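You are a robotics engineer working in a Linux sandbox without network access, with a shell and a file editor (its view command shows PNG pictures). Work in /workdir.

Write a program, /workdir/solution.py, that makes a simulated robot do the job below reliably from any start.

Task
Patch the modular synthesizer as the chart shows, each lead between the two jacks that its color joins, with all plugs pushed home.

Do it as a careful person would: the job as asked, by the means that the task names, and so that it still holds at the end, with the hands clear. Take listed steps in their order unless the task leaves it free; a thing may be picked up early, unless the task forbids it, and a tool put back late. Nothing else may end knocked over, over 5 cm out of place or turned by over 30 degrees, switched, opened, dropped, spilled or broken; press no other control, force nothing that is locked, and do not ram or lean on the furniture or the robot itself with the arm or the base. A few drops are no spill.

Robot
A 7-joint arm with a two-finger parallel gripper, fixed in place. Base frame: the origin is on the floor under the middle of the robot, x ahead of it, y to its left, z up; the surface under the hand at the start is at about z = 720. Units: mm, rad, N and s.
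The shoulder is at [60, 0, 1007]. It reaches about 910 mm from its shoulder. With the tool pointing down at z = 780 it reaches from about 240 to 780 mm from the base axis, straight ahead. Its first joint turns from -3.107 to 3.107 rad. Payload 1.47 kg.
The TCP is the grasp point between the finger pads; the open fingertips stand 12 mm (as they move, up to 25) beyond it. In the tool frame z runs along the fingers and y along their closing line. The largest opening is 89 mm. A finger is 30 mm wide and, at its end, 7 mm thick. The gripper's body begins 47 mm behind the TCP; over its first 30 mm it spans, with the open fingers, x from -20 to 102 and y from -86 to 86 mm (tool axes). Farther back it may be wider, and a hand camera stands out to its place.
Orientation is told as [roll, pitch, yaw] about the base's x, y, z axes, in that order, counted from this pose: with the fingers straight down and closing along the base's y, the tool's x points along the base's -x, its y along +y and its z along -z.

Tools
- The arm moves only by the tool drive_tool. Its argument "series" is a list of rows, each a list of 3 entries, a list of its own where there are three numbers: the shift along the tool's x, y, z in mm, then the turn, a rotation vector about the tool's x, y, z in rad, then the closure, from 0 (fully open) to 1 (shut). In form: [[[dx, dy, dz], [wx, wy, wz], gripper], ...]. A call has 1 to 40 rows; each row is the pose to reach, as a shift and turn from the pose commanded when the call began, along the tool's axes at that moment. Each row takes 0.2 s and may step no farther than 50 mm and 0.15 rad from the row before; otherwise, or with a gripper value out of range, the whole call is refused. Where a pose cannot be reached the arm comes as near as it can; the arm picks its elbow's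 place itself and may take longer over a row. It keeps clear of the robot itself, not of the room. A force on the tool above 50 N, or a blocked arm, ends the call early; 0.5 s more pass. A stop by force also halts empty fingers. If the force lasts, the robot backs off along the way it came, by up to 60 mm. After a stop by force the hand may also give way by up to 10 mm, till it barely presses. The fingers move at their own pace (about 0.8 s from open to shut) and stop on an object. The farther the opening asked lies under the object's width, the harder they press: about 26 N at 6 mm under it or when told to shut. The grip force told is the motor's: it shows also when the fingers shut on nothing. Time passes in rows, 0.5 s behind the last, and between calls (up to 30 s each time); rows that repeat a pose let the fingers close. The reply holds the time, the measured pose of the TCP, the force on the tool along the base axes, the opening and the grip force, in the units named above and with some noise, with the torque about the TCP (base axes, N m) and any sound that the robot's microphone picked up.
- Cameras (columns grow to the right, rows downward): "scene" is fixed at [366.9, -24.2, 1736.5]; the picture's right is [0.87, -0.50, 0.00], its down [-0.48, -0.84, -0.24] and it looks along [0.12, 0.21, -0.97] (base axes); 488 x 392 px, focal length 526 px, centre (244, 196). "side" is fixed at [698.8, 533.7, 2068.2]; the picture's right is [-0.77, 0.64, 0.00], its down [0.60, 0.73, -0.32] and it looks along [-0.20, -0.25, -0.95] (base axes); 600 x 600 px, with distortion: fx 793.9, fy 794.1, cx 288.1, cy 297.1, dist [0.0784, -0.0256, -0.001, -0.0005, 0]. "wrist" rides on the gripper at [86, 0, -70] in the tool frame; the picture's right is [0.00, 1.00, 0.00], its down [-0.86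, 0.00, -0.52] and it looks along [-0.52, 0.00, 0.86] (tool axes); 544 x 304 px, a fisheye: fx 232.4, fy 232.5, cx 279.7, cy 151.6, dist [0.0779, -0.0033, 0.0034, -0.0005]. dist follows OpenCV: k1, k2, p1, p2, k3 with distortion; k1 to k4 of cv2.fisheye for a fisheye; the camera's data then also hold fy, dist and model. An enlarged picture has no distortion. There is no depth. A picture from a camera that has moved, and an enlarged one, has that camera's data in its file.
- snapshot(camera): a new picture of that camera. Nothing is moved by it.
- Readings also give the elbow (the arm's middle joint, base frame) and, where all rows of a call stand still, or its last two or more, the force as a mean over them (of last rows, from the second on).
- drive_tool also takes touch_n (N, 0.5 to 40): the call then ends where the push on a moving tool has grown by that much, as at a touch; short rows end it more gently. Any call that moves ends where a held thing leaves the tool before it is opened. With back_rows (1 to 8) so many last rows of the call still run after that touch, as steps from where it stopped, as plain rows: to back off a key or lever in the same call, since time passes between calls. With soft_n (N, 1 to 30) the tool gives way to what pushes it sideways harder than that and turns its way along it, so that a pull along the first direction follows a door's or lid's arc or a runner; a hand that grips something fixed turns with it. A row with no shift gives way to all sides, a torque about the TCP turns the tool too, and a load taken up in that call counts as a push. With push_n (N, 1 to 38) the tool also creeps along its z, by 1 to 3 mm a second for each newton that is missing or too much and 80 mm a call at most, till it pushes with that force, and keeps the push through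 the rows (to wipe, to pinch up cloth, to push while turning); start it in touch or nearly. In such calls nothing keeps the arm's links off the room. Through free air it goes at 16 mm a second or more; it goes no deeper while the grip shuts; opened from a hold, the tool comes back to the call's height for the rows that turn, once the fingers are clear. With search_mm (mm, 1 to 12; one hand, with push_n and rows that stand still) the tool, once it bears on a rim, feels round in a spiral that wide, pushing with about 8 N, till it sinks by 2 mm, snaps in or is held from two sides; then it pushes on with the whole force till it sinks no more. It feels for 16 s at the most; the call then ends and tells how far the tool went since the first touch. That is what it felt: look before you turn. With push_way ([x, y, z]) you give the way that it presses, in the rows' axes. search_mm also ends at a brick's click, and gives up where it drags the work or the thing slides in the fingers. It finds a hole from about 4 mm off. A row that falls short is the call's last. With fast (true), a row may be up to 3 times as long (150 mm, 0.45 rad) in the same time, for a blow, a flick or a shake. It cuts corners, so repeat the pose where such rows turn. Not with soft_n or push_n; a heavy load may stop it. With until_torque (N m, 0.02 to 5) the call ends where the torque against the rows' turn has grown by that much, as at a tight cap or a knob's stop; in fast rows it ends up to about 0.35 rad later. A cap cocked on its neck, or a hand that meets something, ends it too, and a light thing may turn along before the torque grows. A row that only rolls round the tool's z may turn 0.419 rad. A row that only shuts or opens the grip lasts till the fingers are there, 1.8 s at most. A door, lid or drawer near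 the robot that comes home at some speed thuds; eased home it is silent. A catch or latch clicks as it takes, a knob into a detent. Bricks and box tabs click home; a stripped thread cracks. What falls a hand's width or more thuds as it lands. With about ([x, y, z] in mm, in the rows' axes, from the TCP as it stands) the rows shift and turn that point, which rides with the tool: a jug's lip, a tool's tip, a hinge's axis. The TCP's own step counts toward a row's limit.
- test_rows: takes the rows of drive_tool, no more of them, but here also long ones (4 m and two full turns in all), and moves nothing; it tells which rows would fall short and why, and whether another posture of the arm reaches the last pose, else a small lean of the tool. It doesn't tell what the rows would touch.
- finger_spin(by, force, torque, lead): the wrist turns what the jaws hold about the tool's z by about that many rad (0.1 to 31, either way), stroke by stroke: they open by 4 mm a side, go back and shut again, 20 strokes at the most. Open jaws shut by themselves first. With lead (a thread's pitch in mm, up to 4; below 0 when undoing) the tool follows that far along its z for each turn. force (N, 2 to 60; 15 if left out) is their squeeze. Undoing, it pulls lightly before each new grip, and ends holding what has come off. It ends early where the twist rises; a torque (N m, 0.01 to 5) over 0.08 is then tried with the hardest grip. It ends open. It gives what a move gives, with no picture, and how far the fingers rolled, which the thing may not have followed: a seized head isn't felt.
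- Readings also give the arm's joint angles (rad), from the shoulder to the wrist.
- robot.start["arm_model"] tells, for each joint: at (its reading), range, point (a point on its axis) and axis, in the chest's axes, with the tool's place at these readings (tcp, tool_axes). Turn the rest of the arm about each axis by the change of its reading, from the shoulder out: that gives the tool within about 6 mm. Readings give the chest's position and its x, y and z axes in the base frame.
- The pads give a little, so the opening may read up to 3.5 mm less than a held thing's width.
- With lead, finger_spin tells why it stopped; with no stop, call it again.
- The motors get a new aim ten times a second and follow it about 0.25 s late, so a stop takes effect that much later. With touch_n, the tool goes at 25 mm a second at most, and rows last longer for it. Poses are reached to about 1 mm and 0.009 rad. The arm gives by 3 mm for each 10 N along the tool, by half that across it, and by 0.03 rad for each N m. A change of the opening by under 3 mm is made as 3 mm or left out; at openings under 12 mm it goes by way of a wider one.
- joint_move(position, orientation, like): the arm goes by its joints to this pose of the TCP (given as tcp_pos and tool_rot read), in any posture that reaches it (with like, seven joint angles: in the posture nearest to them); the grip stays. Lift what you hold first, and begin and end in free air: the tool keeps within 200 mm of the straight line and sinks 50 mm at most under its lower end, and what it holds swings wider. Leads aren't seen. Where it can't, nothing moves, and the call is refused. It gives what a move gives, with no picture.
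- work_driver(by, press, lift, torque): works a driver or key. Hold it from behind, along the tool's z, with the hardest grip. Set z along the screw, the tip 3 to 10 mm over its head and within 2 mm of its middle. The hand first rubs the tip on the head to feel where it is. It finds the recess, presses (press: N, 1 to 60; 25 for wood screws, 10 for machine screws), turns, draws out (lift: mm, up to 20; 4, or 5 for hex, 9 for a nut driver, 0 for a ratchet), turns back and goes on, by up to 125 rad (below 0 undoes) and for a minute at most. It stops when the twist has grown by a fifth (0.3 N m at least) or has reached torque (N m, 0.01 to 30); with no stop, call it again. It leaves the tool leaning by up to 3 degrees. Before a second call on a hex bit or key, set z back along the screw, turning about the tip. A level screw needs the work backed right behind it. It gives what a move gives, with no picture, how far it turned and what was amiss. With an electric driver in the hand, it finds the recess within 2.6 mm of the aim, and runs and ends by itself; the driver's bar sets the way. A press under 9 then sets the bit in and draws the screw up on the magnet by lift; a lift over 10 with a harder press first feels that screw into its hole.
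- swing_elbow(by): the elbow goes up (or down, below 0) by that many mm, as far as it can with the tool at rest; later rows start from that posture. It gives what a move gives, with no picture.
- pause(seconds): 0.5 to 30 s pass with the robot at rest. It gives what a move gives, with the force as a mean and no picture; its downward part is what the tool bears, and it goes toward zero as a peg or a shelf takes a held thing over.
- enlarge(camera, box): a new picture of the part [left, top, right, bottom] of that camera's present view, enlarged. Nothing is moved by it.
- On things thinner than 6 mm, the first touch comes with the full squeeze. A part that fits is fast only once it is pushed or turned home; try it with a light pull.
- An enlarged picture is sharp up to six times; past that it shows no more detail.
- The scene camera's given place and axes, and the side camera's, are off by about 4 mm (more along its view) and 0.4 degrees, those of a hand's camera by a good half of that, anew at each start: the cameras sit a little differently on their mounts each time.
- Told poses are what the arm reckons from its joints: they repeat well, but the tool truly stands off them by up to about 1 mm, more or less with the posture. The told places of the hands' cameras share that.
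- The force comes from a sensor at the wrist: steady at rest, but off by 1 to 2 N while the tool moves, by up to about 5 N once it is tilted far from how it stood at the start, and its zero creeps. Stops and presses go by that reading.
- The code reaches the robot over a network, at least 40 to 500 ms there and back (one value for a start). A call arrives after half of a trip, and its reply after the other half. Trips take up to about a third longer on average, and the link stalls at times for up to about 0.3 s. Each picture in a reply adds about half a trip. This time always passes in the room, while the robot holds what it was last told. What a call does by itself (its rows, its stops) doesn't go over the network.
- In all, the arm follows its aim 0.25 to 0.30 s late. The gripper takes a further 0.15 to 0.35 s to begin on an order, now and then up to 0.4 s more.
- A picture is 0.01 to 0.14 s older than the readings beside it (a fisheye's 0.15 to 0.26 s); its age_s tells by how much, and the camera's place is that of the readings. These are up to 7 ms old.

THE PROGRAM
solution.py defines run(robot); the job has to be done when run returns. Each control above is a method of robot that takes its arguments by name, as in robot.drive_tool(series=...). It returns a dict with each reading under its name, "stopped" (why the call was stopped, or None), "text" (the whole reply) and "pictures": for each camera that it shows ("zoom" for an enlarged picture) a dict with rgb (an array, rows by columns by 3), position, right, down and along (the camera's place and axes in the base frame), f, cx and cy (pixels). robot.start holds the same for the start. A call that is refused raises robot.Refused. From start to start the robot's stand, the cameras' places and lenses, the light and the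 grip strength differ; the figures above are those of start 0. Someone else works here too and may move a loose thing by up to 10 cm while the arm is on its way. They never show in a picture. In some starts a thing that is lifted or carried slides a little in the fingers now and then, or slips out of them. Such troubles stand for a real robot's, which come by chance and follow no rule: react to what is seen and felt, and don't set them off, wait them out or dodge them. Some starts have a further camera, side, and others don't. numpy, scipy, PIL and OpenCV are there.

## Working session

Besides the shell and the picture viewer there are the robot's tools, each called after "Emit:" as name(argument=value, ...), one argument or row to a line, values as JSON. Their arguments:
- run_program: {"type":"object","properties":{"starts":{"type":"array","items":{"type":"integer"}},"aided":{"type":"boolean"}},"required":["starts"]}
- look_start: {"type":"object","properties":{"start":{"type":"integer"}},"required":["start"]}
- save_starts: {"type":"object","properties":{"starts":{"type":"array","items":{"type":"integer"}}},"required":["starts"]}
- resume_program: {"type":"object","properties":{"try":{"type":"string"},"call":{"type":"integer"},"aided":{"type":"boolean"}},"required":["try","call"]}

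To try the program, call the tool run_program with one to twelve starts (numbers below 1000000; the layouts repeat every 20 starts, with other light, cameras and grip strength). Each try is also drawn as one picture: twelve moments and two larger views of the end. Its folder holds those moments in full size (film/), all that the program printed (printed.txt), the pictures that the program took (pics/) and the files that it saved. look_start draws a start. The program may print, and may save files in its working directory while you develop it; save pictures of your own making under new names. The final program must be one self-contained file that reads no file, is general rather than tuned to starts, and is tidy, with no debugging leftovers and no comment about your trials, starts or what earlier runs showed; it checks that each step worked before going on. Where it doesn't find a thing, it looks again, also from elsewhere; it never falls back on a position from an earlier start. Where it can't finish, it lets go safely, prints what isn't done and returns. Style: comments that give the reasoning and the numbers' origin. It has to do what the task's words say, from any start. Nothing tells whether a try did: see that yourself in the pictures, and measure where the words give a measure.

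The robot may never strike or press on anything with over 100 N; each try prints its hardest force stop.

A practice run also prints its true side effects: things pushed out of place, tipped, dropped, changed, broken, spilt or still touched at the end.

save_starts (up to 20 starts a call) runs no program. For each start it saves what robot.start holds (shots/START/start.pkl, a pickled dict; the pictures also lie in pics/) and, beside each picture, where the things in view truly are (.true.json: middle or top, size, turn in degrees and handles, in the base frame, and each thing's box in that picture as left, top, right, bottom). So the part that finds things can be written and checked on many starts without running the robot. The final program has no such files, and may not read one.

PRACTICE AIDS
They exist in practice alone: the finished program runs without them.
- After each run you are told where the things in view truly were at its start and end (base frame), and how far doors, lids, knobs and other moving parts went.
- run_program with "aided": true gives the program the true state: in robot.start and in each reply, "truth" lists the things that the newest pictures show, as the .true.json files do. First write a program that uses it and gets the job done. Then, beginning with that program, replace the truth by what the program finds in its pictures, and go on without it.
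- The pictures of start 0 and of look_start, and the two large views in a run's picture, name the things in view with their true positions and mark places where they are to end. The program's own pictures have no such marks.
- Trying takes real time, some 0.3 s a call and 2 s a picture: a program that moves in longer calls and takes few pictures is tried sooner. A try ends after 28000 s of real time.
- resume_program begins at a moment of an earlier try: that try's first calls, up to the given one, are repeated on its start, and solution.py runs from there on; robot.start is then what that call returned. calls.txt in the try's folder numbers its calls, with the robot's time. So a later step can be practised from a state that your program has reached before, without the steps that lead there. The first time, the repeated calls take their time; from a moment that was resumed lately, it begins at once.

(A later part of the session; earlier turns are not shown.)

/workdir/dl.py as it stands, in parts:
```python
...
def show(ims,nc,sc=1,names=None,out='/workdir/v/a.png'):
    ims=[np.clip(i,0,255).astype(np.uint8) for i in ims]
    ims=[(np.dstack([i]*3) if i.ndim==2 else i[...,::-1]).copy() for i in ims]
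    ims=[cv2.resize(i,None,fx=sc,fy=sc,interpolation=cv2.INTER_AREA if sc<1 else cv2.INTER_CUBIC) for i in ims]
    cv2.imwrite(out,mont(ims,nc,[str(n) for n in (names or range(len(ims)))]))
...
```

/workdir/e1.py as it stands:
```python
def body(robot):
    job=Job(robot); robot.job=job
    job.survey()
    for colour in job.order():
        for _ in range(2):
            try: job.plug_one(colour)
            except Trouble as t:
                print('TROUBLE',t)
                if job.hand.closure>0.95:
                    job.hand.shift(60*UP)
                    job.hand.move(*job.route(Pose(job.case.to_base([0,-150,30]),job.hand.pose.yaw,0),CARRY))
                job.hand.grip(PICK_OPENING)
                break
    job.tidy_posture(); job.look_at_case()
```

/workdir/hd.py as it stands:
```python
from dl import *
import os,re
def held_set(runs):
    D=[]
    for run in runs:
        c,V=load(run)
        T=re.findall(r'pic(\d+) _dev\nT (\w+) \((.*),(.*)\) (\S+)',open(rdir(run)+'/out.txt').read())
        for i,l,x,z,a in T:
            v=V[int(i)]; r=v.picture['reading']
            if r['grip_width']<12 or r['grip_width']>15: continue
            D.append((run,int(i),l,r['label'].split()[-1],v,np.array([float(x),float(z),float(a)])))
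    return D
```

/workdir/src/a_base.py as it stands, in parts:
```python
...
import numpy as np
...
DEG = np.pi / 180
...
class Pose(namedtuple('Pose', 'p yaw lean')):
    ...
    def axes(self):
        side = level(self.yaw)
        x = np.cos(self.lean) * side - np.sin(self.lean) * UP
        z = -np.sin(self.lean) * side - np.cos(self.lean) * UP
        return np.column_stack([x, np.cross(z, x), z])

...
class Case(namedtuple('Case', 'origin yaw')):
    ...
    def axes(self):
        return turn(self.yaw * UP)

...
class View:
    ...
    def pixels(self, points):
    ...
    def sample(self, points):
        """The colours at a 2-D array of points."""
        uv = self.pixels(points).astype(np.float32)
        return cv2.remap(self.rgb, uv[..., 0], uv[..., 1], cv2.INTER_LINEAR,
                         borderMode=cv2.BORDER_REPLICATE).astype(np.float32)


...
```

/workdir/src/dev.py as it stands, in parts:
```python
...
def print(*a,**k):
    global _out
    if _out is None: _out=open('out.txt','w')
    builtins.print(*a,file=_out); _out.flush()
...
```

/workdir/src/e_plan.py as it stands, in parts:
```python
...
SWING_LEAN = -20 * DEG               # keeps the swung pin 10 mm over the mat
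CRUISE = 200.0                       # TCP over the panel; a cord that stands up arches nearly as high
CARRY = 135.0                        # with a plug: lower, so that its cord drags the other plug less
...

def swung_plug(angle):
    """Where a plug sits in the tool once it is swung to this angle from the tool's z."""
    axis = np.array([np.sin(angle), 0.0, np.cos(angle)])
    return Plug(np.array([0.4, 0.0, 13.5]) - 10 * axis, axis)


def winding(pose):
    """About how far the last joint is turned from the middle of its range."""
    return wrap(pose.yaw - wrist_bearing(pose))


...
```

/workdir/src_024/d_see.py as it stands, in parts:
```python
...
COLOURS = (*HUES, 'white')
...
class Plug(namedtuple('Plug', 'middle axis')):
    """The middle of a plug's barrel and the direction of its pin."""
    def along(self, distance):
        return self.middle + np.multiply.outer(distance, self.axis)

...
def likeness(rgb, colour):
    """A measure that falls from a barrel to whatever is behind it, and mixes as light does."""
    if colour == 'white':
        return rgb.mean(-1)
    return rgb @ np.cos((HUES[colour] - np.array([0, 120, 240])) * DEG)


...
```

```bash
cd /workdir && cat >> src/d_see.py <<'E'
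def swung_plug(angle, x=0.4, z=13.5):
    """A plug in tool axes, at this angle from the tool's z. It turns about a point near its front."""
    axis = np.array([np.sin(angle), 0.0, np.cos(angle)])
    return Plug(np.array([x, 0.0, z]) - 10 * axis, axis)


def held_plug(view, colour, origin, axes):
    """How the swung plug sits in the tool, whose pose is given; None where its boot is not seen.

    The camera looks along the plane in which the plug turns, so the angle shows only in how
    the boot and the barrel are foreshortened.
    """
    eye = (view.position - origin) @ axes

    def sights(plug):
        """The directions of the barrel's front rim, of its rear rim and of the boot's end."""
        near = np.cross([0, 1, 0], plug.axis)
        rays = plug.along(np.array(HELD_STATIONS)) + np.outer([5.0, 6.0, 3.0], near) - eye
        return np.arctan2(-rays[:, 0], rays[:, 2])

    step = 0.04 * DEG
    usual = sights(swung_plug(SWUNG_ANGLE))
    angles = np.arange(usual[0] - 9 * DEG, usual[2] + 7 * DEG, step)
    line = eye * [1, 0, 1] + 112 * np.column_stack([-np.sin(angles), 0 * angles, np.cos(angles)])

    def rise(offsets, measure):
        rgb = view.sample(origin + (line[:, None] + np.outer(offsets, [0, 1, 0])) @ axes.T)
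        return np.gradient(gaussian_filter1d(measure(rgb).mean(1), 2.5))

    def edge(slope, near, within):
        peak = np.argmax(np.where(np.abs(angles - near) < within, slope, -np.inf))
        weights = np.maximum(slope - 0.5 * slope[peak], 0) * (np.abs(angles - angles[peak]) < 4.5 * step) + 1e-12
        return weights @ angles / weights.sum()

    # The boot is a black stretch of about the usual length between the barrel and the cord.
    middle = rise(np.linspace(-1.2, 1.2, 7), MEASURE)
    length = round((usual[2] - usual[1]) / step)
    both = np.minimum(-middle[:-length], maximum_filter1d(middle, 45)[length:])
    both[np.abs(angles[:-length] - usual[1]) > 6 * DEG] = 0
    if both.max() < FLOOR:
        return None
    rear = edge(-middle, angles[both.argmax()], 0.4 * DEG)
    beside_pin = rise([-5.2, -4.7, -4.2, 4.2, 4.7, 5.2], lambda rgb: likeness(rgb, colour))
    seen = np.array([edge(beside_pin, rear + usual[0] - usual[1], 1.3 * DEG), rear,
                     edge(middle, rear + usual[2] - usual[1], 0.9 * DEG)])

    def errors(v):
        miss = sights(swung_plug(*v)) - seen
        slide = swung_plug(v[0]).axis[::2]
        moved = v[1:] - swung_plug(SWUNG_ANGLE).along(10.0)[::2]
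        # Standard deviations: of a white front rim, which is faint, and of the rest, as measured.
        return [miss[1] / (0.2 * DEG), (miss[2] - miss[1]) / (0.04 * DEG),
                (miss[0] - miss[1]) / ((0.5 if colour == 'white' else 0.1) * DEG),
                (v[0] - SWUNG_ANGLE) / (4 * DEG), moved @ slide / 2.0, moved @ [slide[1], -slide[0]] / 0.7]

    return swung_plug(*least_squares(errors, [SWUNG_ANGLE, 0.4, 13.5], loss='soft_l1', x_scale=[0.03, 1, 1]).x)


HELD_STATIONS = [16, -16.4, -26.2]
MEASURE = lambda rgb: np.log(rgb.max(-1) + 8)
FLOOR = 0.01
E
python3 - <<'E'
s=open('/workdir/src/e_plan.py').read()
i=s.index('def swung_plug'); j=s.index('def winding')
s=s[:i]+s[j:]
s=s.replace("CRUISE = 200.0","SWUNG_ANGLE = 25.5 * DEG             # from the tool's z: there the boot slips past the edge\nCRUISE = 200.0")
open('/workdir/src/e_plan.py','w').write(s)
s=open('/workdir/src/a_base.py').read()
s=s.replace('import gaussian_filter1d, map_coordinates','import gaussian_filter1d, map_coordinates, maximum_filter1d')
open('/workdir/src/a_base.py','w').write(s)
E
cat > t5.py <<'E'
from t3 import *
import dl
def ev(verbose=False):
    rows=[]
    for run,i,l,col,v,t in D:
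        if l in('picked',): continue
        p=held_plug(v,col,np.zeros(3),np.eye(3))
        if p is None: print('none',run,i,l,col); continue
        c=p.along(10.); a=np.arctan2(p.axis[0],p.axis[2])/DEG
        ax=np.array([np.sin(t[2]*DEG),0,np.cos(t[2]*DEG)]); tip=np.array([t[0],0,t[1]])+36*ax
        e=p.tip-tip
        rows.append((l,col,run,e@np.cross([0,1,0],ax),e@ax,a-t[2],t[2],i))
    E=np.array([r[3:6] for r in rows]); print('all',len(E),'med',np.median(E,0),'sd',E.std(0),'p95',np.percentile(np.abs(E-np.median(E,0)),95,axis=0))
    if verbose:
      for key,vals in ((0,('swung','hover','touch','in')),(1,COLOURS),(2,sorted({r[2] for r in rows}))):
        for val in vals:
            E=np.array([r[3:6] for r in rows if r[key]==val]); print(val,len(E),'med',np.median(E,0),'sd',E.std(0))
      for r in rows:
        if abs(r[5])>2.7: print(r[:3],np.array(r[3:]))
for nm,m in (('log',lambda c:np.log(c.max(-1)+8)),('log30',lambda c:np.log(c.max(-1)+30)),('sqrt',lambda c:np.sqrt(c.max(-1))/5),('lin',lambda c:c.max(-1)/60)):
    dl.MEASURE=m; print(nm,end=' '); ev()
dl.MEASURE=lambda c:np.log(c.max(-1)+8); ev(True)
E
python3 t5.py
```

```text
log all 191 med [0.04 0.1  0.33] sd [1.46 0.57 1.48] p95 [3.19 1.15 3.41]
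log30 all 191 med [-0.08  0.08  0.11] sd [1.5  0.59 1.62] p95 [3.14 1.14 3.45]
sqrt all 191 med [-0.09  0.08  0.07] sd [1.45 0.6  1.67] p95 [3.1  1.16 3.38]
lin all 191 med [-0.3   0.02 -0.36] sd [1.53 0.61 1.89] p95 [3.06 1.14 3.72]
all 191 med [0.04 0.1  0.33] sd [1.46 0.57 1.48] p95 [3.19 1.15 3.41]
swung 51 med [ 0.17  0.12 -0.02] sd [0.96 0.61 0.92]
hover 50 med [-0.08  0.1   0.48] sd [1.89 0.53 1.82]
touch 43 med [0.03 0.07 0.48] sd [1.29 0.59 1.3 ]
in 47 med [0.15 0.15 0.67] sd [1.5  0.56 1.54]
red 27 med [0.1  0.07 0.45] sd [1.44 0.42 0.95]
yellow 30 med [-0.24  0.06  0.14] sd [1.   0.6  0.76]
green 43 med [-0.05  0.12  0.07] sd [0.95 0.6  0.99]
blue 46 med [-0.41 -0.11 -0.31] sd [1.39 0.63 1.58]
white 45 med [1.45 0.18 1.74] sd [1.22 0.51 1.51]
024_start0 29 med [-0.31 -0.75 -0.26] sd [1.11 0.32 1.3 ]
024_start1 23 med [0.22 0.16 0.61] sd [0.77 0.26 0.88]
024_start2 25 med [0.83 0.6  1.07] sd [1.67 0.3  1.87]
025_start0 20 med [-0.04 -0.42  0.3 ] sd [0.54 0.39 0.97]
025_start1 15 med [-0.34  0.07  0.84] sd [2.33 0.33 1.44]
025_start2 20 med [-0.38  0.05 -0.02] sd [1.74 0.31 1.13]
025_start4 20 med [-0.58  0.08 -0.23] sd [1.06 0.34 0.96]
025_start5 15 med [0.1  0.45 0.36] sd [0.68 0.58 1.87]
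025_start9 24 med [1.43 0.53 1.23] sd [1.18 0.41 1.51]
('in', 'white', '024_start0') [ 3.08 -0.47  3.58 31.   25.  ]
('hover', 'blue', '024_start0') [ 1.37 -0.81  2.95 25.   44.  ]
('in', 'blue', '024_start0') [ 1.97 -0.48  3.67 24.   46.  ]
('hover', 'white', '024_start2') [ 3.34  0.45  4.09 23.   13.  ]
('touch', 'white', '024_start2') [ 2.99  0.41  3.81 23.   15.  ]
('in', 'white', '024_start2') [ 3.58  1.42  3.99 23.   16.  ]
('hover', 'white', '024_start2') [ 3.04  0.62  3.55 23.   24.  ]
('touch', 'white', '024_start2') [ 3.2   0.52  3.65 23.   26.  ]
('in', 'white', '024_start2') [ 3.25  0.6   3.8  23.   27.  ]
('in', 'green', '024_start2') [ 2.52  0.76  3.37 23.   60.  ]
('hover', 'white', '025_start1') [ 3.05  0.47  2.85 24.   41.  ]
('touch', 'white', '025_start1') [ 3.02 -0.45  2.83 24.   42.  ]
('in', 'white', '025_start1') [ 3.39  0.44  2.8  25.   43.  ]
('hover', 'blue', '025_start1') [ 7.11 -0.59  4.34 28.   52.  ]
('hover', 'red', '025_start2') [ 6.52  0.17  4.71 26.   15.  ]
('hover', 'blue', '025_start5') [-0.93 -1.17 -5.91 21.   59.  ]
('hover', 'white', '025_start9') [ 3.82  0.26  5.61 22.   48.  ]
('touch', 'white', '025_start9') [ 3.24  0.67  4.18 23.   49.  ]
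('in', 'white', '025_start9') [ 3.01  0.83  4.42 23.   50.  ]
('swung', 'white', '025_start9') [ 3.15  0.68  2.72 23.   57.  ]
('hover', 'white', '025_start9') [ 3.31  0.01  3.3  22.   59.  ]
('in', 'white', '025_start9') [ 3.21  0.43  3.17 22.   61.  ]
```

```bash
cd /workdir && cat > t6.py <<'E'
from t3 import *
sel=[('025_start1',52),('025_start2',15),('025_start5',59),('025_start9',48),('025_start9',57),('024_start2',13),('024_start0',46),('024_start2',60)]
ims=[]
for run,i,l,col,v,t in D:
    if (run,i) in sel:
        p=held_plug(v,col,np.zeros(3),np.eye(3)); near=np.cross([0,1,0],p.axis)
        im=(255*(v.rgb/255)**0.55).astype(np.uint8).copy()
        for q in v.pixels(p.along(np.array(HELD_STATIONS))+np.outer([5.,6,3],near)): cv2.line(im,(int(q[0])-50,int(round(q[1]))),(int(q[0])-40,int(round(q[1]))),(255,0,255))
        ims.append(im[180:530,205:340])
show(ims,8,1.5)
E
python3 t6.py
```

```text
(no output)
```

View /workdir/v/a.png

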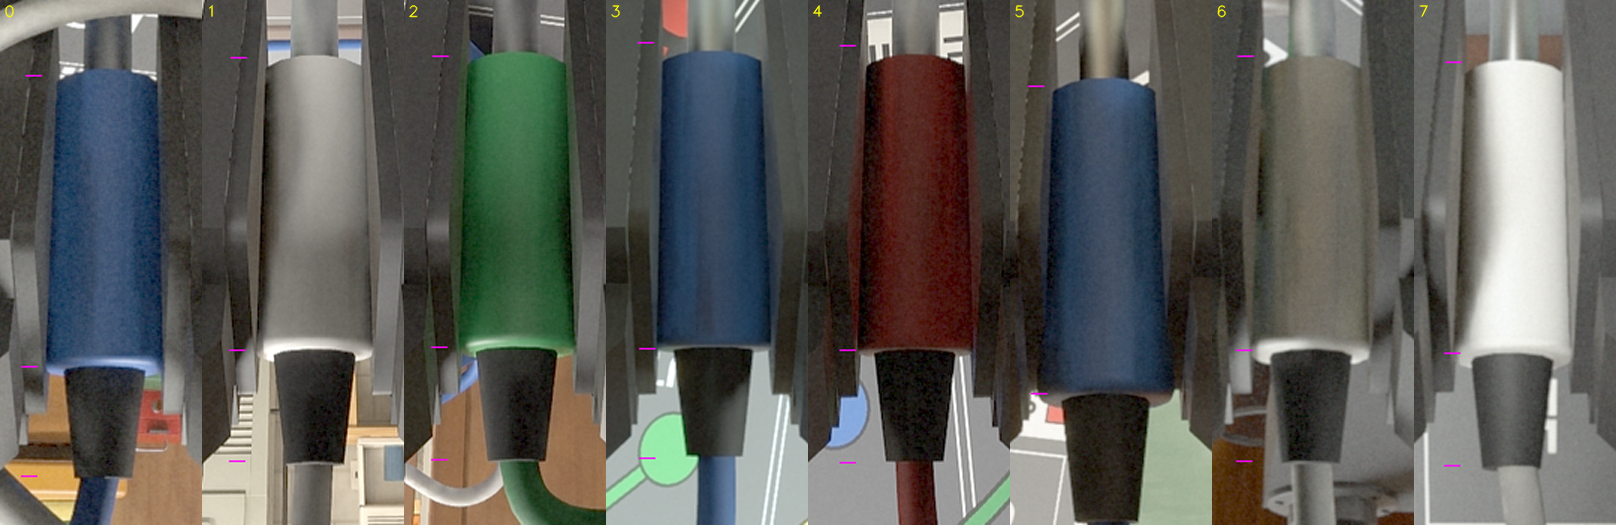

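```bash
cd /workdir && python3 - <<'E'
s=open('/workdir/src/d_see.py').read()
s=s.replace('''        """The directions of the barrel's front rim, of its rear rim and of the boot's end."""
        near = np.cross([0, 1, 0], plug.axis)
        rays = plug.along(np.array(HELD_STATIONS)) + np.outer([5.0, 6.0, 3.0], near) - eye
        return np.arctan2(-rays[:, 0], rays[:, 2])
''','''        """The directions of the barrel's front rim and of the boot's two ends."""
        near = np.cross([0, 1, 0], plug.axis)
        rays = plug.along(np.array(HELD_STATIONS)) + np.outer([6.8, 6.2, 4.5, 3.0], near) - eye
        front, rim, base, end = np.arctan2(-rays[:, 0], rays[:, 2])
        return np.array([front, max(rim, base), end])            # the rear rim may hide the boot's base
''')
s=s.replace('''    beside_pin = rise([-5.2, -4.7, -4.2, 4.2, 4.7, 5.2], lambda rgb: likeness(rgb, colour))
    seen = np.array([edge(beside_pin,''','''    coloured = rise(np.linspace(-2.5, 2.5, 9), lambda rgb: likeness(rgb, colour) / (rgb.mean(-1) + 10))
    seen = np.array([edge(coloured,''')
s=s.replace("(miss[2] - miss[1]) / (0.04 * DEG)","(miss[2] - miss[1]) / (SD[0] * DEG)").replace("((0.5 if colour == 'white' else 0.1) * DEG)","((SD[3] if colour == 'white' else SD[1]) * DEG)").replace("/ (4 * DEG), moved","/ (SD[2] * DEG), moved")
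s=s.replace("HELD_STATIONS = [16, -16.4, -26.2]","HELD_STATIONS = [16, -16.2, -16.2, -26.2]\nSD = [0.05, 0.12, 3, 50]")
s=s.replace("    def errors(v):\n        miss = sights","    held_plug.last = seen, sights\n\n    def errors(v):\n        miss = sights")
open('/workdir/src/d_see.py','w').write(s)
s=open('t5.py').read()
s=s[:s.index('for nm,m in')]+'''
R=[]
for run,i,l,col,v,t in D:
    if l=='picked': continue
    held_plug(v,col,np.zeros(3),np.eye(3)); seen,sights=held_plug.last
    m=(seen-sights(swung_plug(t[2]*DEG,t[0],t[1])))/DEG
    R.append([m[1],m[0]-m[1],m[2]-m[1],t[2],COLOURS.index(col)])
R=np.array(R)
for k in range(5): print(COLOURS[k],np.median(R[R[:,4]==k,:3],0),R[R[:,4]==k,:3].std(0))
for a,b in ((18,24),(24,27),(27,31),(31,40)):
    s=(R[:,3]>=a)&(R[:,3]<b)&(R[:,4]<4); print(a,b,s.sum(),np.median(R[s,:3],0),R[s,:3].std(0))
ev(True)
'''
open('t5.py','w').write(s)
E
python3 t5.py
```

```text
red [ 0.05 -0.01 -0.06] [0.24 0.11 0.05]
yellow [ 0.03 -0.   -0.06] [0.31 0.08 0.05]
green [-0.03  0.   -0.05] [0.31 0.08 0.06]
blue [ 0.03  0.   -0.04] [0.35 0.09 0.1 ]
white [-0.03 -0.03 -0.07] [0.27 0.11 0.07]
18 24 17 [-0.26  0.01 -0.  ] [0.18 0.06 0.14]
24 27 48 [ 0.04  0.02 -0.04] [0.32 0.1  0.05]
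27 31 67 [ 0.07 -0.   -0.07] [0.27 0.09 0.05]
31 40 14 [ 0.06 -0.03 -0.07] [0.32 0.06 0.03]
all 191 med [0.85 0.08 1.22] sd [1.12 0.58 1.49] p95 [2.42 1.15 3.04]
swung 51 med [0.44 0.11 0.33] sd [0.96 0.61 0.92]
hover 50 med [0.79 0.09 1.45] sd [1.14 0.55 1.76]
touch 43 med [0.95 0.07 1.27] sd [1.13 0.59 1.23]
in 47 med [0.98 0.12 1.63] sd [1.17 0.57 1.54]
red 27 med [0.85 0.05 1.21] sd [0.66 0.43 0.76]
yellow 30 med [0.73 0.07 1.27] sd [0.67 0.6  0.65]
green 43 med [0.49 0.12 0.8 ] sd [0.87 0.6  1.17]
blue 46 med [ 0.52 -0.15  0.91] sd [0.99 0.65 1.82]
white 45 med [1.86 0.21 2.28] sd [1.09 0.53 1.41]
024_start0 29 med [ 0.73 -0.8   1.16] sd [0.98 0.31 1.26]
024_start1 23 med [1.06 0.16 1.51] sd [0.59 0.27 0.73]
024_start2 25 med [1.31 0.59 1.63] sd [1.33 0.3  1.62]
025_start0 20 med [ 0.55 -0.44  1.12] sd [0.51 0.39 1.  ]
025_start1 15 med [0.6  0.05 1.55] sd [1.32 0.33 1.23]
025_start2 20 med [0.03 0.07 0.54] sd [0.55 0.31 0.61]
025_start4 20 med [0.65 0.08 1.25] sd [1.22 0.35 1.47]
025_start5 15 med [1.03 0.37 1.13] sd [1.14 0.66 2.58]
025_start9 24 med [1.75 0.51 1.29] sd [0.96 0.42 1.57]
('hover', 'white', '024_start0') [ 1.93 -0.68  3.03 33.   23.  ]
('in', 'white', '024_start0') [ 3.83 -0.6   4.99 31.   25.  ]
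('hover', 'blue', '024_start0') [ 1.49 -0.82  3.26 25.   44.  ]
('in', 'blue', '024_start0') [ 1.91 -0.51  3.69 24.   46.  ]
('hover', 'white', '024_start2') [ 3.41  0.45  4.56 23.   13.  ]
('touch', 'white', '024_start2') [ 3.02  0.41  4.21 23.   15.  ]
('in', 'white', '024_start2') [ 3.61  1.42  4.43 23.   16.  ]
('hover', 'white', '024_start2') [ 2.98  0.63  3.82 23.   24.  ]
('touch', 'white', '024_start2') [ 3.28  0.53  4.03 23.   26.  ]
('in', 'white', '024_start2') [ 3.34  0.59  4.21 23.   27.  ]
('in', 'green', '024_start2') [ 2.61  0.77  3.78 23.   60.  ]
('hover', 'green', '025_start1') [ 1.1   0.05  2.74 28.   30.  ]
('hover', 'white', '025_start1') [ 3.03  0.47  3.17 24.   41.  ]
('touch', 'white', '025_start1') [ 3.37 -0.45  3.53 24.   42.  ]
('in', 'white', '025_start1') [ 3.67  0.44  3.61 25.   43.  ]
('hover', 'white', '025_start4') [ 2.89 -0.47  3.82 26.   48.  ]
('touch', 'white', '025_start4') [ 1.94 -0.19  2.76 27.   49.  ]
('touch', 'blue', '025_start4') [-2.37 -0.6  -2.93 25.   60.  ]
('hover', 'blue', '025_start5') [-2.11 -1.53 -7.89 21.   59.  ]
('in', 'blue', '025_start5') [-1.29  0.37 -3.69 21.   61.  ]
('hover', 'white', '025_start9') [ 3.63  0.27  5.65 22.   48.  ]
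('touch', 'white', '025_start9') [ 2.97  0.69  4.12 23.   49.  ]
('in', 'white', '025_start9') [ 2.81  0.84  4.43 23.   50.  ]
('swung', 'white', '025_start9') [ 3.24  0.68  2.83 23.   57.  ]
('hover', 'white', '025_start9') [ 2.96  0.03  2.98 22.   59.  ]
('in', 'white', '025_start9') [ 3.08  0.44  3.02 22.   61.  ]
```

```bash
cd /workdir && ls && wc -l src/*.py e1.py && cat src/a_base.py src/b_hand.py
```

```text
__pycache__
b.sh
dl.py
e1.py
e2.py
hd.py
held.pkl
kin.py
last.sh
lib0.py
m1.py
m2.py
m3.py
mk.py
mont.py
o.sh
o2.sh
pics
pr.sh
reach.py
runs
shots
solution.py
src
src_020
src_024
start0
t1.py
t2.py
t3.py
t4.py
t5.py
t6.py
tr.py
v
  195 src/a_base.py
  134 src/b_hand.py
  131 src/c_case.py
  258 src/d_see.py
   58 src/dev.py
   74 src/e_plan.py
  296 src/f_job.py
   14 e1.py
 1160 total
"""Patch a modular synthesizer as its chart shows."""
import itertools
from collections import namedtuple

import cv2
import numpy as np
from scipy.ndimage import gaussian_filter1d, map_coordinates, maximum_filter1d
from scipy.optimize import least_squares, minimize
from scipy.spatial.transform import Rotation

# Lengths are in mm, angles in rad, forces in N.
DEG = np.pi / 180
UP = np.array([0.0, 0.0, 1.0])

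# The robot, from its description.
TABLE_Z = 720.0
SHOULDER = np.array([60.0, 0.0, 1007.0])
TOOL_AT_ZERO = np.diag([-1.0, 1.0, -1.0])
MAX_OPENING = 89.0
FINGERTIP = 25.0                     # beyond the TCP when the jaws are nearly shut
FINGER_HALF_WIDTH = 15.0
CAMERA_IN_TOOL = np.array([86.0, 0.0, -70.0])

# The synthesizer and its board, as measured. Case axes: x along the rows, y to the back.
PANEL_HEIGHT = 60.0                  # over the table
MAT_DEPTH = 50.0                     # the mat lies this far under the panel
CASE_HALF = np.array([158.0, 75.0])
JACKS = {(col, row): np.array([58.0 * (col - 2), (-36.0, 12.0)[row], 0.0])
         for col in range(5) for row in range(2)}
NUT_RADIUS = 7.0                     # mean radius of the white hexagon round a jack
HOLE_RADIUS = 3.6

# A plug: steel pin, coloured barrel, black boot, then the cord.
PIN_LENGTH, PIN_RADIUS = 30.0, 3.2
BARREL_LENGTH, BARREL_RADIUS = 32.0, 7.0
BOOT_LENGTH, BOOT_RADIUS = 10.0, 4.5
CORD_LENGTH = 395.0


class Trouble(Exception):
    """A step did not work; the text says which."""


# ---------------------------------------------------------------- geometry

def unit(v):
    v = np.asarray(v, float)
    return v / np.linalg.norm(v, axis=-1, keepdims=True)


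def wrap(angle):
    return (angle + np.pi) % (2 * np.pi) - np.pi


def level(yaw):
    """The horizontal unit vector with this bearing."""
    return np.array([np.cos(yaw), np.sin(yaw), 0.0])


def bearing(v):
    return np.arctan2(v[1], v[0])


def turn(vector):
    return Rotation.from_rotvec(vector).as_matrix()


class Pose(namedtuple('Pose', 'p yaw lean')):
    """A tool pose whose jaws close along a horizontal line, as all of this job's do.

    yaw is the bearing of the camera's side of the hand; lean tips the wrist to that side.
    """

    @property
    def axes(self):
        side = level(self.yaw)
        x = np.cos(self.lean) * side - np.sin(self.lean) * UP
        z = -np.sin(self.lean) * side - np.cos(self.lean) * UP
        return np.column_stack([x, np.cross(z, x), z])

    @classmethod
    def putting(cls, tool_point, place, yaw, lean):
        """The pose that puts a point of the tool at a place."""
        return cls(place - cls(None, yaw, lean).axes @ tool_point, yaw, lean)

    def moved(self, shift):
        return self._replace(p=self.p + shift)

    def at_height(self, z):
        return self._replace(p=np.array([self.p[0], self.p[1], z]))


class Case(namedtuple('Case', 'origin yaw')):
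    """The middle of the panel and the bearing of its rows."""

    @property
    def axes(self):
        return turn(self.yaw * UP)

    def to_base(self, local):
        return self.origin + np.asarray(local, float) @ self.axes.T

    def to_local(self, points):
        return (points - self.origin) @ self.axes

    def jack(self, key):
        return self.to_base(JACKS[key])


# ---------------------------------------------------------------- cameras

class View:
    """A picture with its camera.

    For the hand's camera, mount corrects the told pose (shift, then turn, in the camera's
    axes) and opening is that of the jaws, which stand in its picture.
    """

    def __init__(self, picture, mount=np.zeros(6), opening=None):
        self.picture, self.opening = picture, opening
        self.rgb = np.asarray(picture['rgb'])
        told = np.column_stack([picture['right'], picture['down'], picture['along']])
        told = Rotation.from_matrix(told).as_matrix()
        self.position = np.asarray(picture['position'], float) + told @ mount[:3]
        self.axes = told @ turn(mount[3:])
        self.focal = np.array([picture['f'], picture.get('fy', picture['f'])])
        self.centre = np.array([picture['cx'], picture['cy']])

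    def remounted(self, mount):
        return View(self.picture, mount, self.opening)

    def pixels(self, points):
        q = (points - self.position) @ self.axes
        xy = q[..., :2] / np.maximum(q[..., 2:], 1e-3)
        r2 = np.sum(xy ** 2, axis=-1, keepdims=True) + 1e-12
        k = self.picture.get('dist')
        if self.picture.get('model') == 'fisheye':
            angle = np.arctan(np.sqrt(r2))
            xy = xy * angle * np.polyval([*k[3::-1], 1.0], angle ** 2) / np.sqrt(r2)
        elif k is not None:          # the tangential terms stay under a pixel
            xy = xy * np.polyval([k[1], k[0], 1.0], np.minimum(r2, 1.0))
        return xy * self.focal + self.centre

    def rays(self, pixels):
        """Directions of pixels of an enlarged picture, which has no distortion."""
        xy = (np.asarray(pixels, float) - self.centre) / self.focal
        return unit(xy @ self.axes[:, :2].T + self.axes[:, 2])

    def sees(self, points):
        """Which points lie in the picture and, for the hand's camera, clear of the fingers."""
        q = (points - self.position) @ self.axes
        uv = self.pixels(points)
        seen = (q[..., 2] > 1) & np.all((uv >= 0) & (uv <= np.array(self.rgb.shape[1::-1]) - 1), -1)
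        if self.opening is not None:
            # The fingers begin 5 degrees under the camera's axis and reach to 140 mm from it.
            across, down = q[..., 0] / np.linalg.norm(q, axis=-1), np.arctan2(q[..., 1], q[..., 2])
            seen &= (down < 3 * DEG) | ((np.abs(across) < self.opening / 2 / 140) & (down < 30 * DEG))
        return seen

    def sees_round(self, point, radius):
        return self.sees(point + radius * np.array([level(a) for a in np.arange(8) * 45 * DEG])).all()

    def sample(self, points):
        """The colours at a 2-D array of points."""
        uv = self.pixels(points).astype(np.float32)
        return cv2.remap(self.rgb, uv[..., 0], uv[..., 1], cv2.INTER_LINEAR,
                         borderMode=cv2.BORDER_REPLICATE).astype(np.float32)


class Sheet:
    """A grid of points on a plane, for looking at that plane to scale. Rows run along ey."""

    def __init__(self, centre, ex, ey, half, cell):
        self.centre, self.ex, self.ey, self.cell = centre, ex, ey, cell
        self.middle = np.round(np.asarray(half) / cell).astype(int)
        rows, cols = np.mgrid[:2 * self.middle[1] + 1, :2 * self.middle[0] + 1]
        self.points = self.place(np.dstack([cols, rows]))

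    def place(self, cells):
        offset = (np.asarray(cells, float) - self.middle) * self.cell
        return self.centre + offset[..., :1] * self.ex + offset[..., 1:] * self.ey

    def cells(self, points):
        offset = points - self.centre
        return np.stack([offset @ self.ex, offset @ self.ey], -1) / self.cell + self.middle

    def disc(self, diameter):
        size = 2 * int(diameter / self.cell / 2) + 1
        return cv2.getStructuringElement(cv2.MORPH_ELLIPSE, (size, size))


def level_sheet(centre, yaw, half, cell):
    return Sheet(centre, level(yaw), level(yaw + 90 * DEG), half, cell)


# ---------------------------------------------------------------- the hand

def viewing_pose(point, distance, yaw, lean):
    """The pose that has a point in the middle of the picture's half that the fingers leave free."""
    aim = np.array([-np.sin(15 * DEG), 0.0, np.cos(15 * DEG)])
    return Pose.putting(CAMERA_IN_TOOL + distance * aim, point, yaw, lean)


def wrist_bearing(pose):
    """The bearing of the arm's plane; the wrist joints lie about 250 mm behind the TCP."""
    return bearing(pose.p - 250 * pose.axes[:, 2] - SHOULDER)


class Hand:
    """Moves the tool and takes pictures with its camera."""

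    def __init__(self, robot):
        self.robot = robot
        self.heard = ''
        self.note(robot.start)
        self.closure = float(np.clip(1 - self.width / MAX_OPENING, 0, 1))
        self.mount = np.zeros(6)
        self.lens = robot.start['pictures']['wrist']
        told = View(self.lens)
        self.camera_place = (told.position - self.p) @ self.axes
        self.camera_axes = self.axes.T @ told.axes

    def note(self, reading):
        self.reading = reading
        self.p = np.array(reading['tcp_pos'], float)
        self.axes = Rotation.from_euler('xyz', reading['tool_rot']).as_matrix() @ TOOL_AT_ZERO
        self.force = np.array(reading.get('mean force', reading['wrist_force']), float)
        self.width = reading['grip_width']
        self.heard += str(reading.get('heard') or '')
        return reading.get('stopped')

    @property
    def pose(self):
        yaw = bearing(self.axes[:, 1]) + 90 * DEG
        return Pose(self.p, yaw, np.arctan2(-self.axes[:, 2] @ level(yaw), -self.axes[2, 2]))

    def path(self, stops, step, swing):
        """Poses from here through the stops, at most step and swing apart.

        The last joint cannot turn the camera across the side that faces the robot, so
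        large turns go round the far side.
        """
        last = self.pose
        wound = -self.reading['joint angles'][6]
        wound += wrap(last.yaw - wrist_bearing(last) - wound)
        poses = []
        for stop in stops:
            by = wrap(stop.yaw - last.yaw)
            plane_by = wrap(wrist_bearing(stop) - wrist_bearing(last))
            if abs(by) > 25 * DEG:
                by = wrap(stop.yaw - wrist_bearing(stop)) - wound + plane_by
            wound += by - plane_by
            count = max(np.linalg.norm(stop.p - last.p) / step, np.hypot(by, stop.lean - last.lean) / swing, 1)
            count = int(np.ceil(count))
            poses += [Pose(last.p + (stop.p - last.p) * f, last.yaw + by * f, last.lean + (stop.lean - last.lean) * f)
                      for f in np.arange(1, count + 1) / count]
            last = poses[-1]
        return poses

    def rows(self, poses):
        rows, before = [], np.zeros(3)
        for pose in poses:
            vector = Rotation.from_matrix(self.axes.T @ pose.axes).as_rotvec()
            if np.linalg.norm(vector - before) > np.pi:      # carry on past half a turn
                vector -= 2 * np.pi * unit(vector)
            rows.append([((pose.p - self.p) @ self.axes).tolist(), vector.tolist(), self.closure])
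            before = vector
        return rows

    def can_reach(self, *stops):
        try:
            reply = self.robot.test_rows(series=self.rows(self.path(stops, 200, 0.6)))
        except self.robot.Refused:
            return False
        return not reply.get('would fall short')

    def move(self, *stops, step=40):
        """Goes through the stops in free air and comes to rest."""
        poses = self.path(stops, step, 0.125)
        while poses:
            # Under half a turn a call, so that the rows' rotation vectors step evenly.
            count = min(len(poses), 38)
            while abs(poses[count - 1].yaw - poses[0].yaw) > 2.2:
                count -= 1
            rows, poses = self.rows(poses[:count]), poses[count:]
            stopped = self.note(self.robot.drive_tool(series=rows + rows[-1:]))
            if stopped:
                raise Trouble(f'a move was stopped ({stopped})')
        if np.linalg.norm(self.p - stops[-1].p) > 12:
            raise Trouble('the arm fell short of its aim')

    def settle(self, pose, within):
        """Repeats a short move until it is there: the joints stick by up to a millimetre."""
        for _ in range(3):
            if np.linalg.norm(self.p - pose.p) < within:
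                return
            self.move(pose)

    def shift(self, by, step=20, rest=1, **options):
        """A straight move from the commanded pose, which may press on something. Tells a stop."""
        count = int(np.clip(np.ceil(np.linalg.norm(by) / step), 1, 40 - rest))
        shares = [*(np.arange(1, count + 1) / count)] + [1.0] * rest
        rows = [[(share * by @ self.axes).tolist(), [0.0, 0.0, 0.0], self.closure] for share in shares]
        return self.note(self.robot.drive_tool(series=rows, **options))

    def press(self, force, seconds, **options):
        """Presses straight down and gives way sideways: a side load binds a pin in its jack."""
        return self.shift(np.zeros(3), rest=round(seconds / 0.2), push_n=force, soft_n=1,
                          push_way=(-UP @ self.axes).tolist(), **options)

    def grip(self, opening):
        self.closure = 1 - opening / MAX_OPENING
        self.shift(np.zeros(3), rest=2)

    def snapshot(self):
        return View(self.robot.snapshot(camera='wrist')['pictures']['wrist'], self.mount, self.width)

    def zoom(self, point, radius):
        """An enlarged picture of what lies within radius of a point."""
        right, down, along = (self.axes @ self.camera_axes).T
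        now = View({**self.lens, 'position': self.p + self.axes @ self.camera_place,
                    'right': right, 'down': down, 'along': along}, self.mount)
        size = np.array(now.rgb.shape[1::-1])
        half = np.clip(now.focal[0] * np.arctan2(radius, np.linalg.norm(point - now.position)), 30, size[1] / 2)
        middle = np.clip(now.pixels(point), half, size - half)
        box = [int(v) for v in np.r_[middle - half, middle + half]]
        return View(self.robot.enlarge(camera='wrist', box=box)['pictures']['zoom'], self.mount, self.width)
```

```bash
cd /workdir && cat src/c_case.py
```

```text
# ---------------------------------------------------------------- finding the case

def ring_response(view, sheet):
    """How much each cell looks like the middle of a jack: a white ring on a dark ground."""
    reach = int(10.5 / sheet.cell)
    radius = sheet.cell * np.hypot(*np.mgrid[-reach:reach + 1, -reach:reach + 1])
    ring = np.clip(0.5 + np.minimum(radius - HOLE_RADIUS, NUT_RADIUS - radius) / sheet.cell, 0, 1)
    grey = view.sample(sheet.points).mean(2)
    ring = ring.astype(np.float32)
    fit = cv2.matchTemplate(grey, ring, cv2.TM_CCOEFF_NORMED)
    contrast = cv2.matchTemplate(grey, ring, cv2.TM_CCOEFF) / (ring.var() * ring.size)
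    # A nut is over 100 grey levels brighter than the panel; faint rings are grain or carpet.
    response = np.pad(fit * np.clip(contrast / 40, 0, 1), reach)
    return response * view.sees(sheet.points)


def find_case(views, panel_z):
    """The case's rough place from distant views: where most rings fit the pattern of the jacks."""
    sheet = level_sheet(np.array([350.0, 0.0, panel_z]), 0.0, (600, 900), 1.5)
    pattern = np.array(list(JACKS.values()))
    best, best_score = None, 3.0     # six rings that fit half-way, at least
    for view in views:
        response = ring_response(view, sheet)
        nearby = cv2.dilate(response, sheet.disc(7))
        rows, cols = np.nonzero((response == cv2.dilate(response, sheet.disc(20))) & (response > 0.35))
        strongest = np.argsort(-response[rows, cols])[:50]
        rings = sheet.points[rows[strongest], cols[strongest]]
        for a, b in itertools.permutations(rings, 2):
            apart = np.linalg.norm(b - a) / 58.0
            # The panel faces the robot, so its back is the far side.
            if round(apart) not in (2, 3, 4) or abs(apart - round(apart)) > 0.08 or np.cross(b - a, a)[2] < 0:
                continue
            axes = turn(bearing(b - a) * UP)
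            origins = (a + b) / 2 - (pattern + [29.0 * round(apart), 0, 0]) @ axes.T
            cells = np.round(sheet.cells(origins[:, None] + pattern @ axes.T)).astype(int)
            cells = np.clip(cells, 0, 2 * sheet.middle)
            scores = nearby[cells[..., 1], cells[..., 0]].sum(1)
            if scores.max() > best_score:
                best, best_score = Case(origins[scores.argmax()], bearing(b - a)), scores.max()
    return best


def find_nut(view, near, slack):
    """The middle of the bare, whole nut within slack of a point on the panel, or None."""
    sheet = level_sheet(near, 0.0, (slack + 11, slack + 11), 0.2)
    if not view.sees_round(near, 9):
        return None
    grey = cv2.GaussianBlur(view.sample(sheet.points).mean(2), (0, 0), 1.0)
    dark, bright = np.percentile(grey, [30, 97])
    for share in (0.5, 0.35, 0.65):  # a shadow may lie over the nut or over the print beside it
        mask = (grey > dark + share * (bright - dark)).astype(np.uint8)
        for outline in cv2.findContours(mask, cv2.RETR_LIST, cv2.CHAIN_APPROX_NONE)[0]:
            moments = cv2.moments(outline)
            if moments['m00'] < 100:
                continue
            middle = np.array([moments['m10'], moments['m01']]) / moments['m00']
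            radii = np.linalg.norm(outline[:, 0] - middle, axis=1) * sheet.cell
            place = sheet.place(middle)
            if (NUT_RADIUS - 1.3 < radii.min() and radii.max() < NUT_RADIUS + 1.6
                    and np.linalg.norm(place - near) < slack and not mask[int(middle[1]), int(middle[0])]):
                return place
    return None


def sight_jacks(view, case, slack):
    """{jack: pixel} for the free jacks that a view shows."""
    places = {key: find_nut(view, case.jack(key), slack) for key in JACKS}
    return {key: view.pixels(place) for key, place in places.items() if place is not None}


def calibrate(sightings, case):
    """The case's pose and the hand camera's mounting error that explain all sightings at once."""
    def errors(v):
        guess, out = Case(v[:3], v[3]), []
        for view, seen in sightings:
            view = view.remounted(v[4:])
            for key, pixel in seen.items():
                scale = np.linalg.norm(guess.jack(key) - view.position) / view.focal
                out.extend((view.pixels(guess.jack(key)) - pixel) * scale)
        # In mm on the panel; the mount is known to about 2.5 mm and 0.25 degrees.
        return np.r_[out, 0.3 * v[4:7] / 2.5, 0.3 * v[7:] / (0.25 * DEG)]

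    fit = least_squares(errors, np.r_[case.origin, case.yaw, np.zeros(6)], loss='soft_l1', f_scale=0.5,
                        x_scale=[1, 1, 1, 0.01, 1, 1, 1, 0.01, 0.01, 0.01])
    return Case(fit.x[:3], fit.x[3]), fit.x[4:], np.sqrt(np.mean(fit.fun[:-6] ** 2))


def print_on(view, sheet):
    """How much brighter than its surroundings each cell of a sheet is: the panel's white print."""
    pale = np.log(view.sample(sheet.points).min(2) + 15)
    return np.minimum(cv2.morphologyEx(pale, cv2.MORPH_TOPHAT, sheet.disc(5)), 0.8)


class PanelMap:
    """The print of the bare panel. It finds the case again when plugs and cords cover the jacks."""

    def __init__(self, views, case):
        sheet = level_sheet(case.origin, case.yaw, CASE_HALF - [10, 3], 0.5)
        layers = np.ma.array([print_on(view, sheet) for view in views],
                             mask=[~view.sees(sheet.points) for view in views])
        self.image = np.ma.median(layers, axis=0).filled(0).astype(np.float32)
        self.points = case.to_local(sheet.points[self.image > 0.4])

    def locate(self, view, case, reach, turns):
        """The case within reach and one of the turns of a pose, or None where too little fits."""
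        coarse = cv2.resize(self.image, None, fx=1 / 3, fy=1 / 3, interpolation=cv2.INTER_AREA)
        found = []
        for by in turns:
            sheet = level_sheet(case.origin, case.yaw + by, CASE_HALF + reach, 1.5)
            fit = cv2.matchTemplate(print_on(view, sheet) * view.sees(sheet.points), coarse, cv2.TM_CCOEFF)
            _, score, _, corner = cv2.minMaxLoc(fit)
            found.append((score, by, sheet.place(corner + (np.array(coarse.shape[::-1]) - 1) / 2)))
        _, by, origin = max(found, key=lambda entry: entry[0])
        sheet = level_sheet(origin, case.yaw + by, CASE_HALF, 0.5)
        points = self.points[view.sees(Case(origin, case.yaw + by).to_base(self.points))]
        if len(points) < 0.2 * len(self.points):
            return None
        image = cv2.GaussianBlur(print_on(view, sheet), (0, 0), 1.5)

        def moved(v):
            return Case(origin + [v[0], v[1], 0.0], case.yaw + by + v[2] / 100)

        def brightness(v):
            return map_coordinates(image, sheet.cells(moved(v).to_base(points)).T[::-1], order=1).mean()

        best = minimize(lambda v: -brightness(v), np.zeros(3), method='Nelder-Mead',
                        options={'initial_simplex': np.vstack([np.zeros(3), np.eye(3)]), 'xatol': 0.03}).x
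        # A true fit is about twice as bright as one that is a letter's width off.
        return moved(best) if brightness(best) > 1.55 * brightness(best + [5, 5, 0]) else None
```

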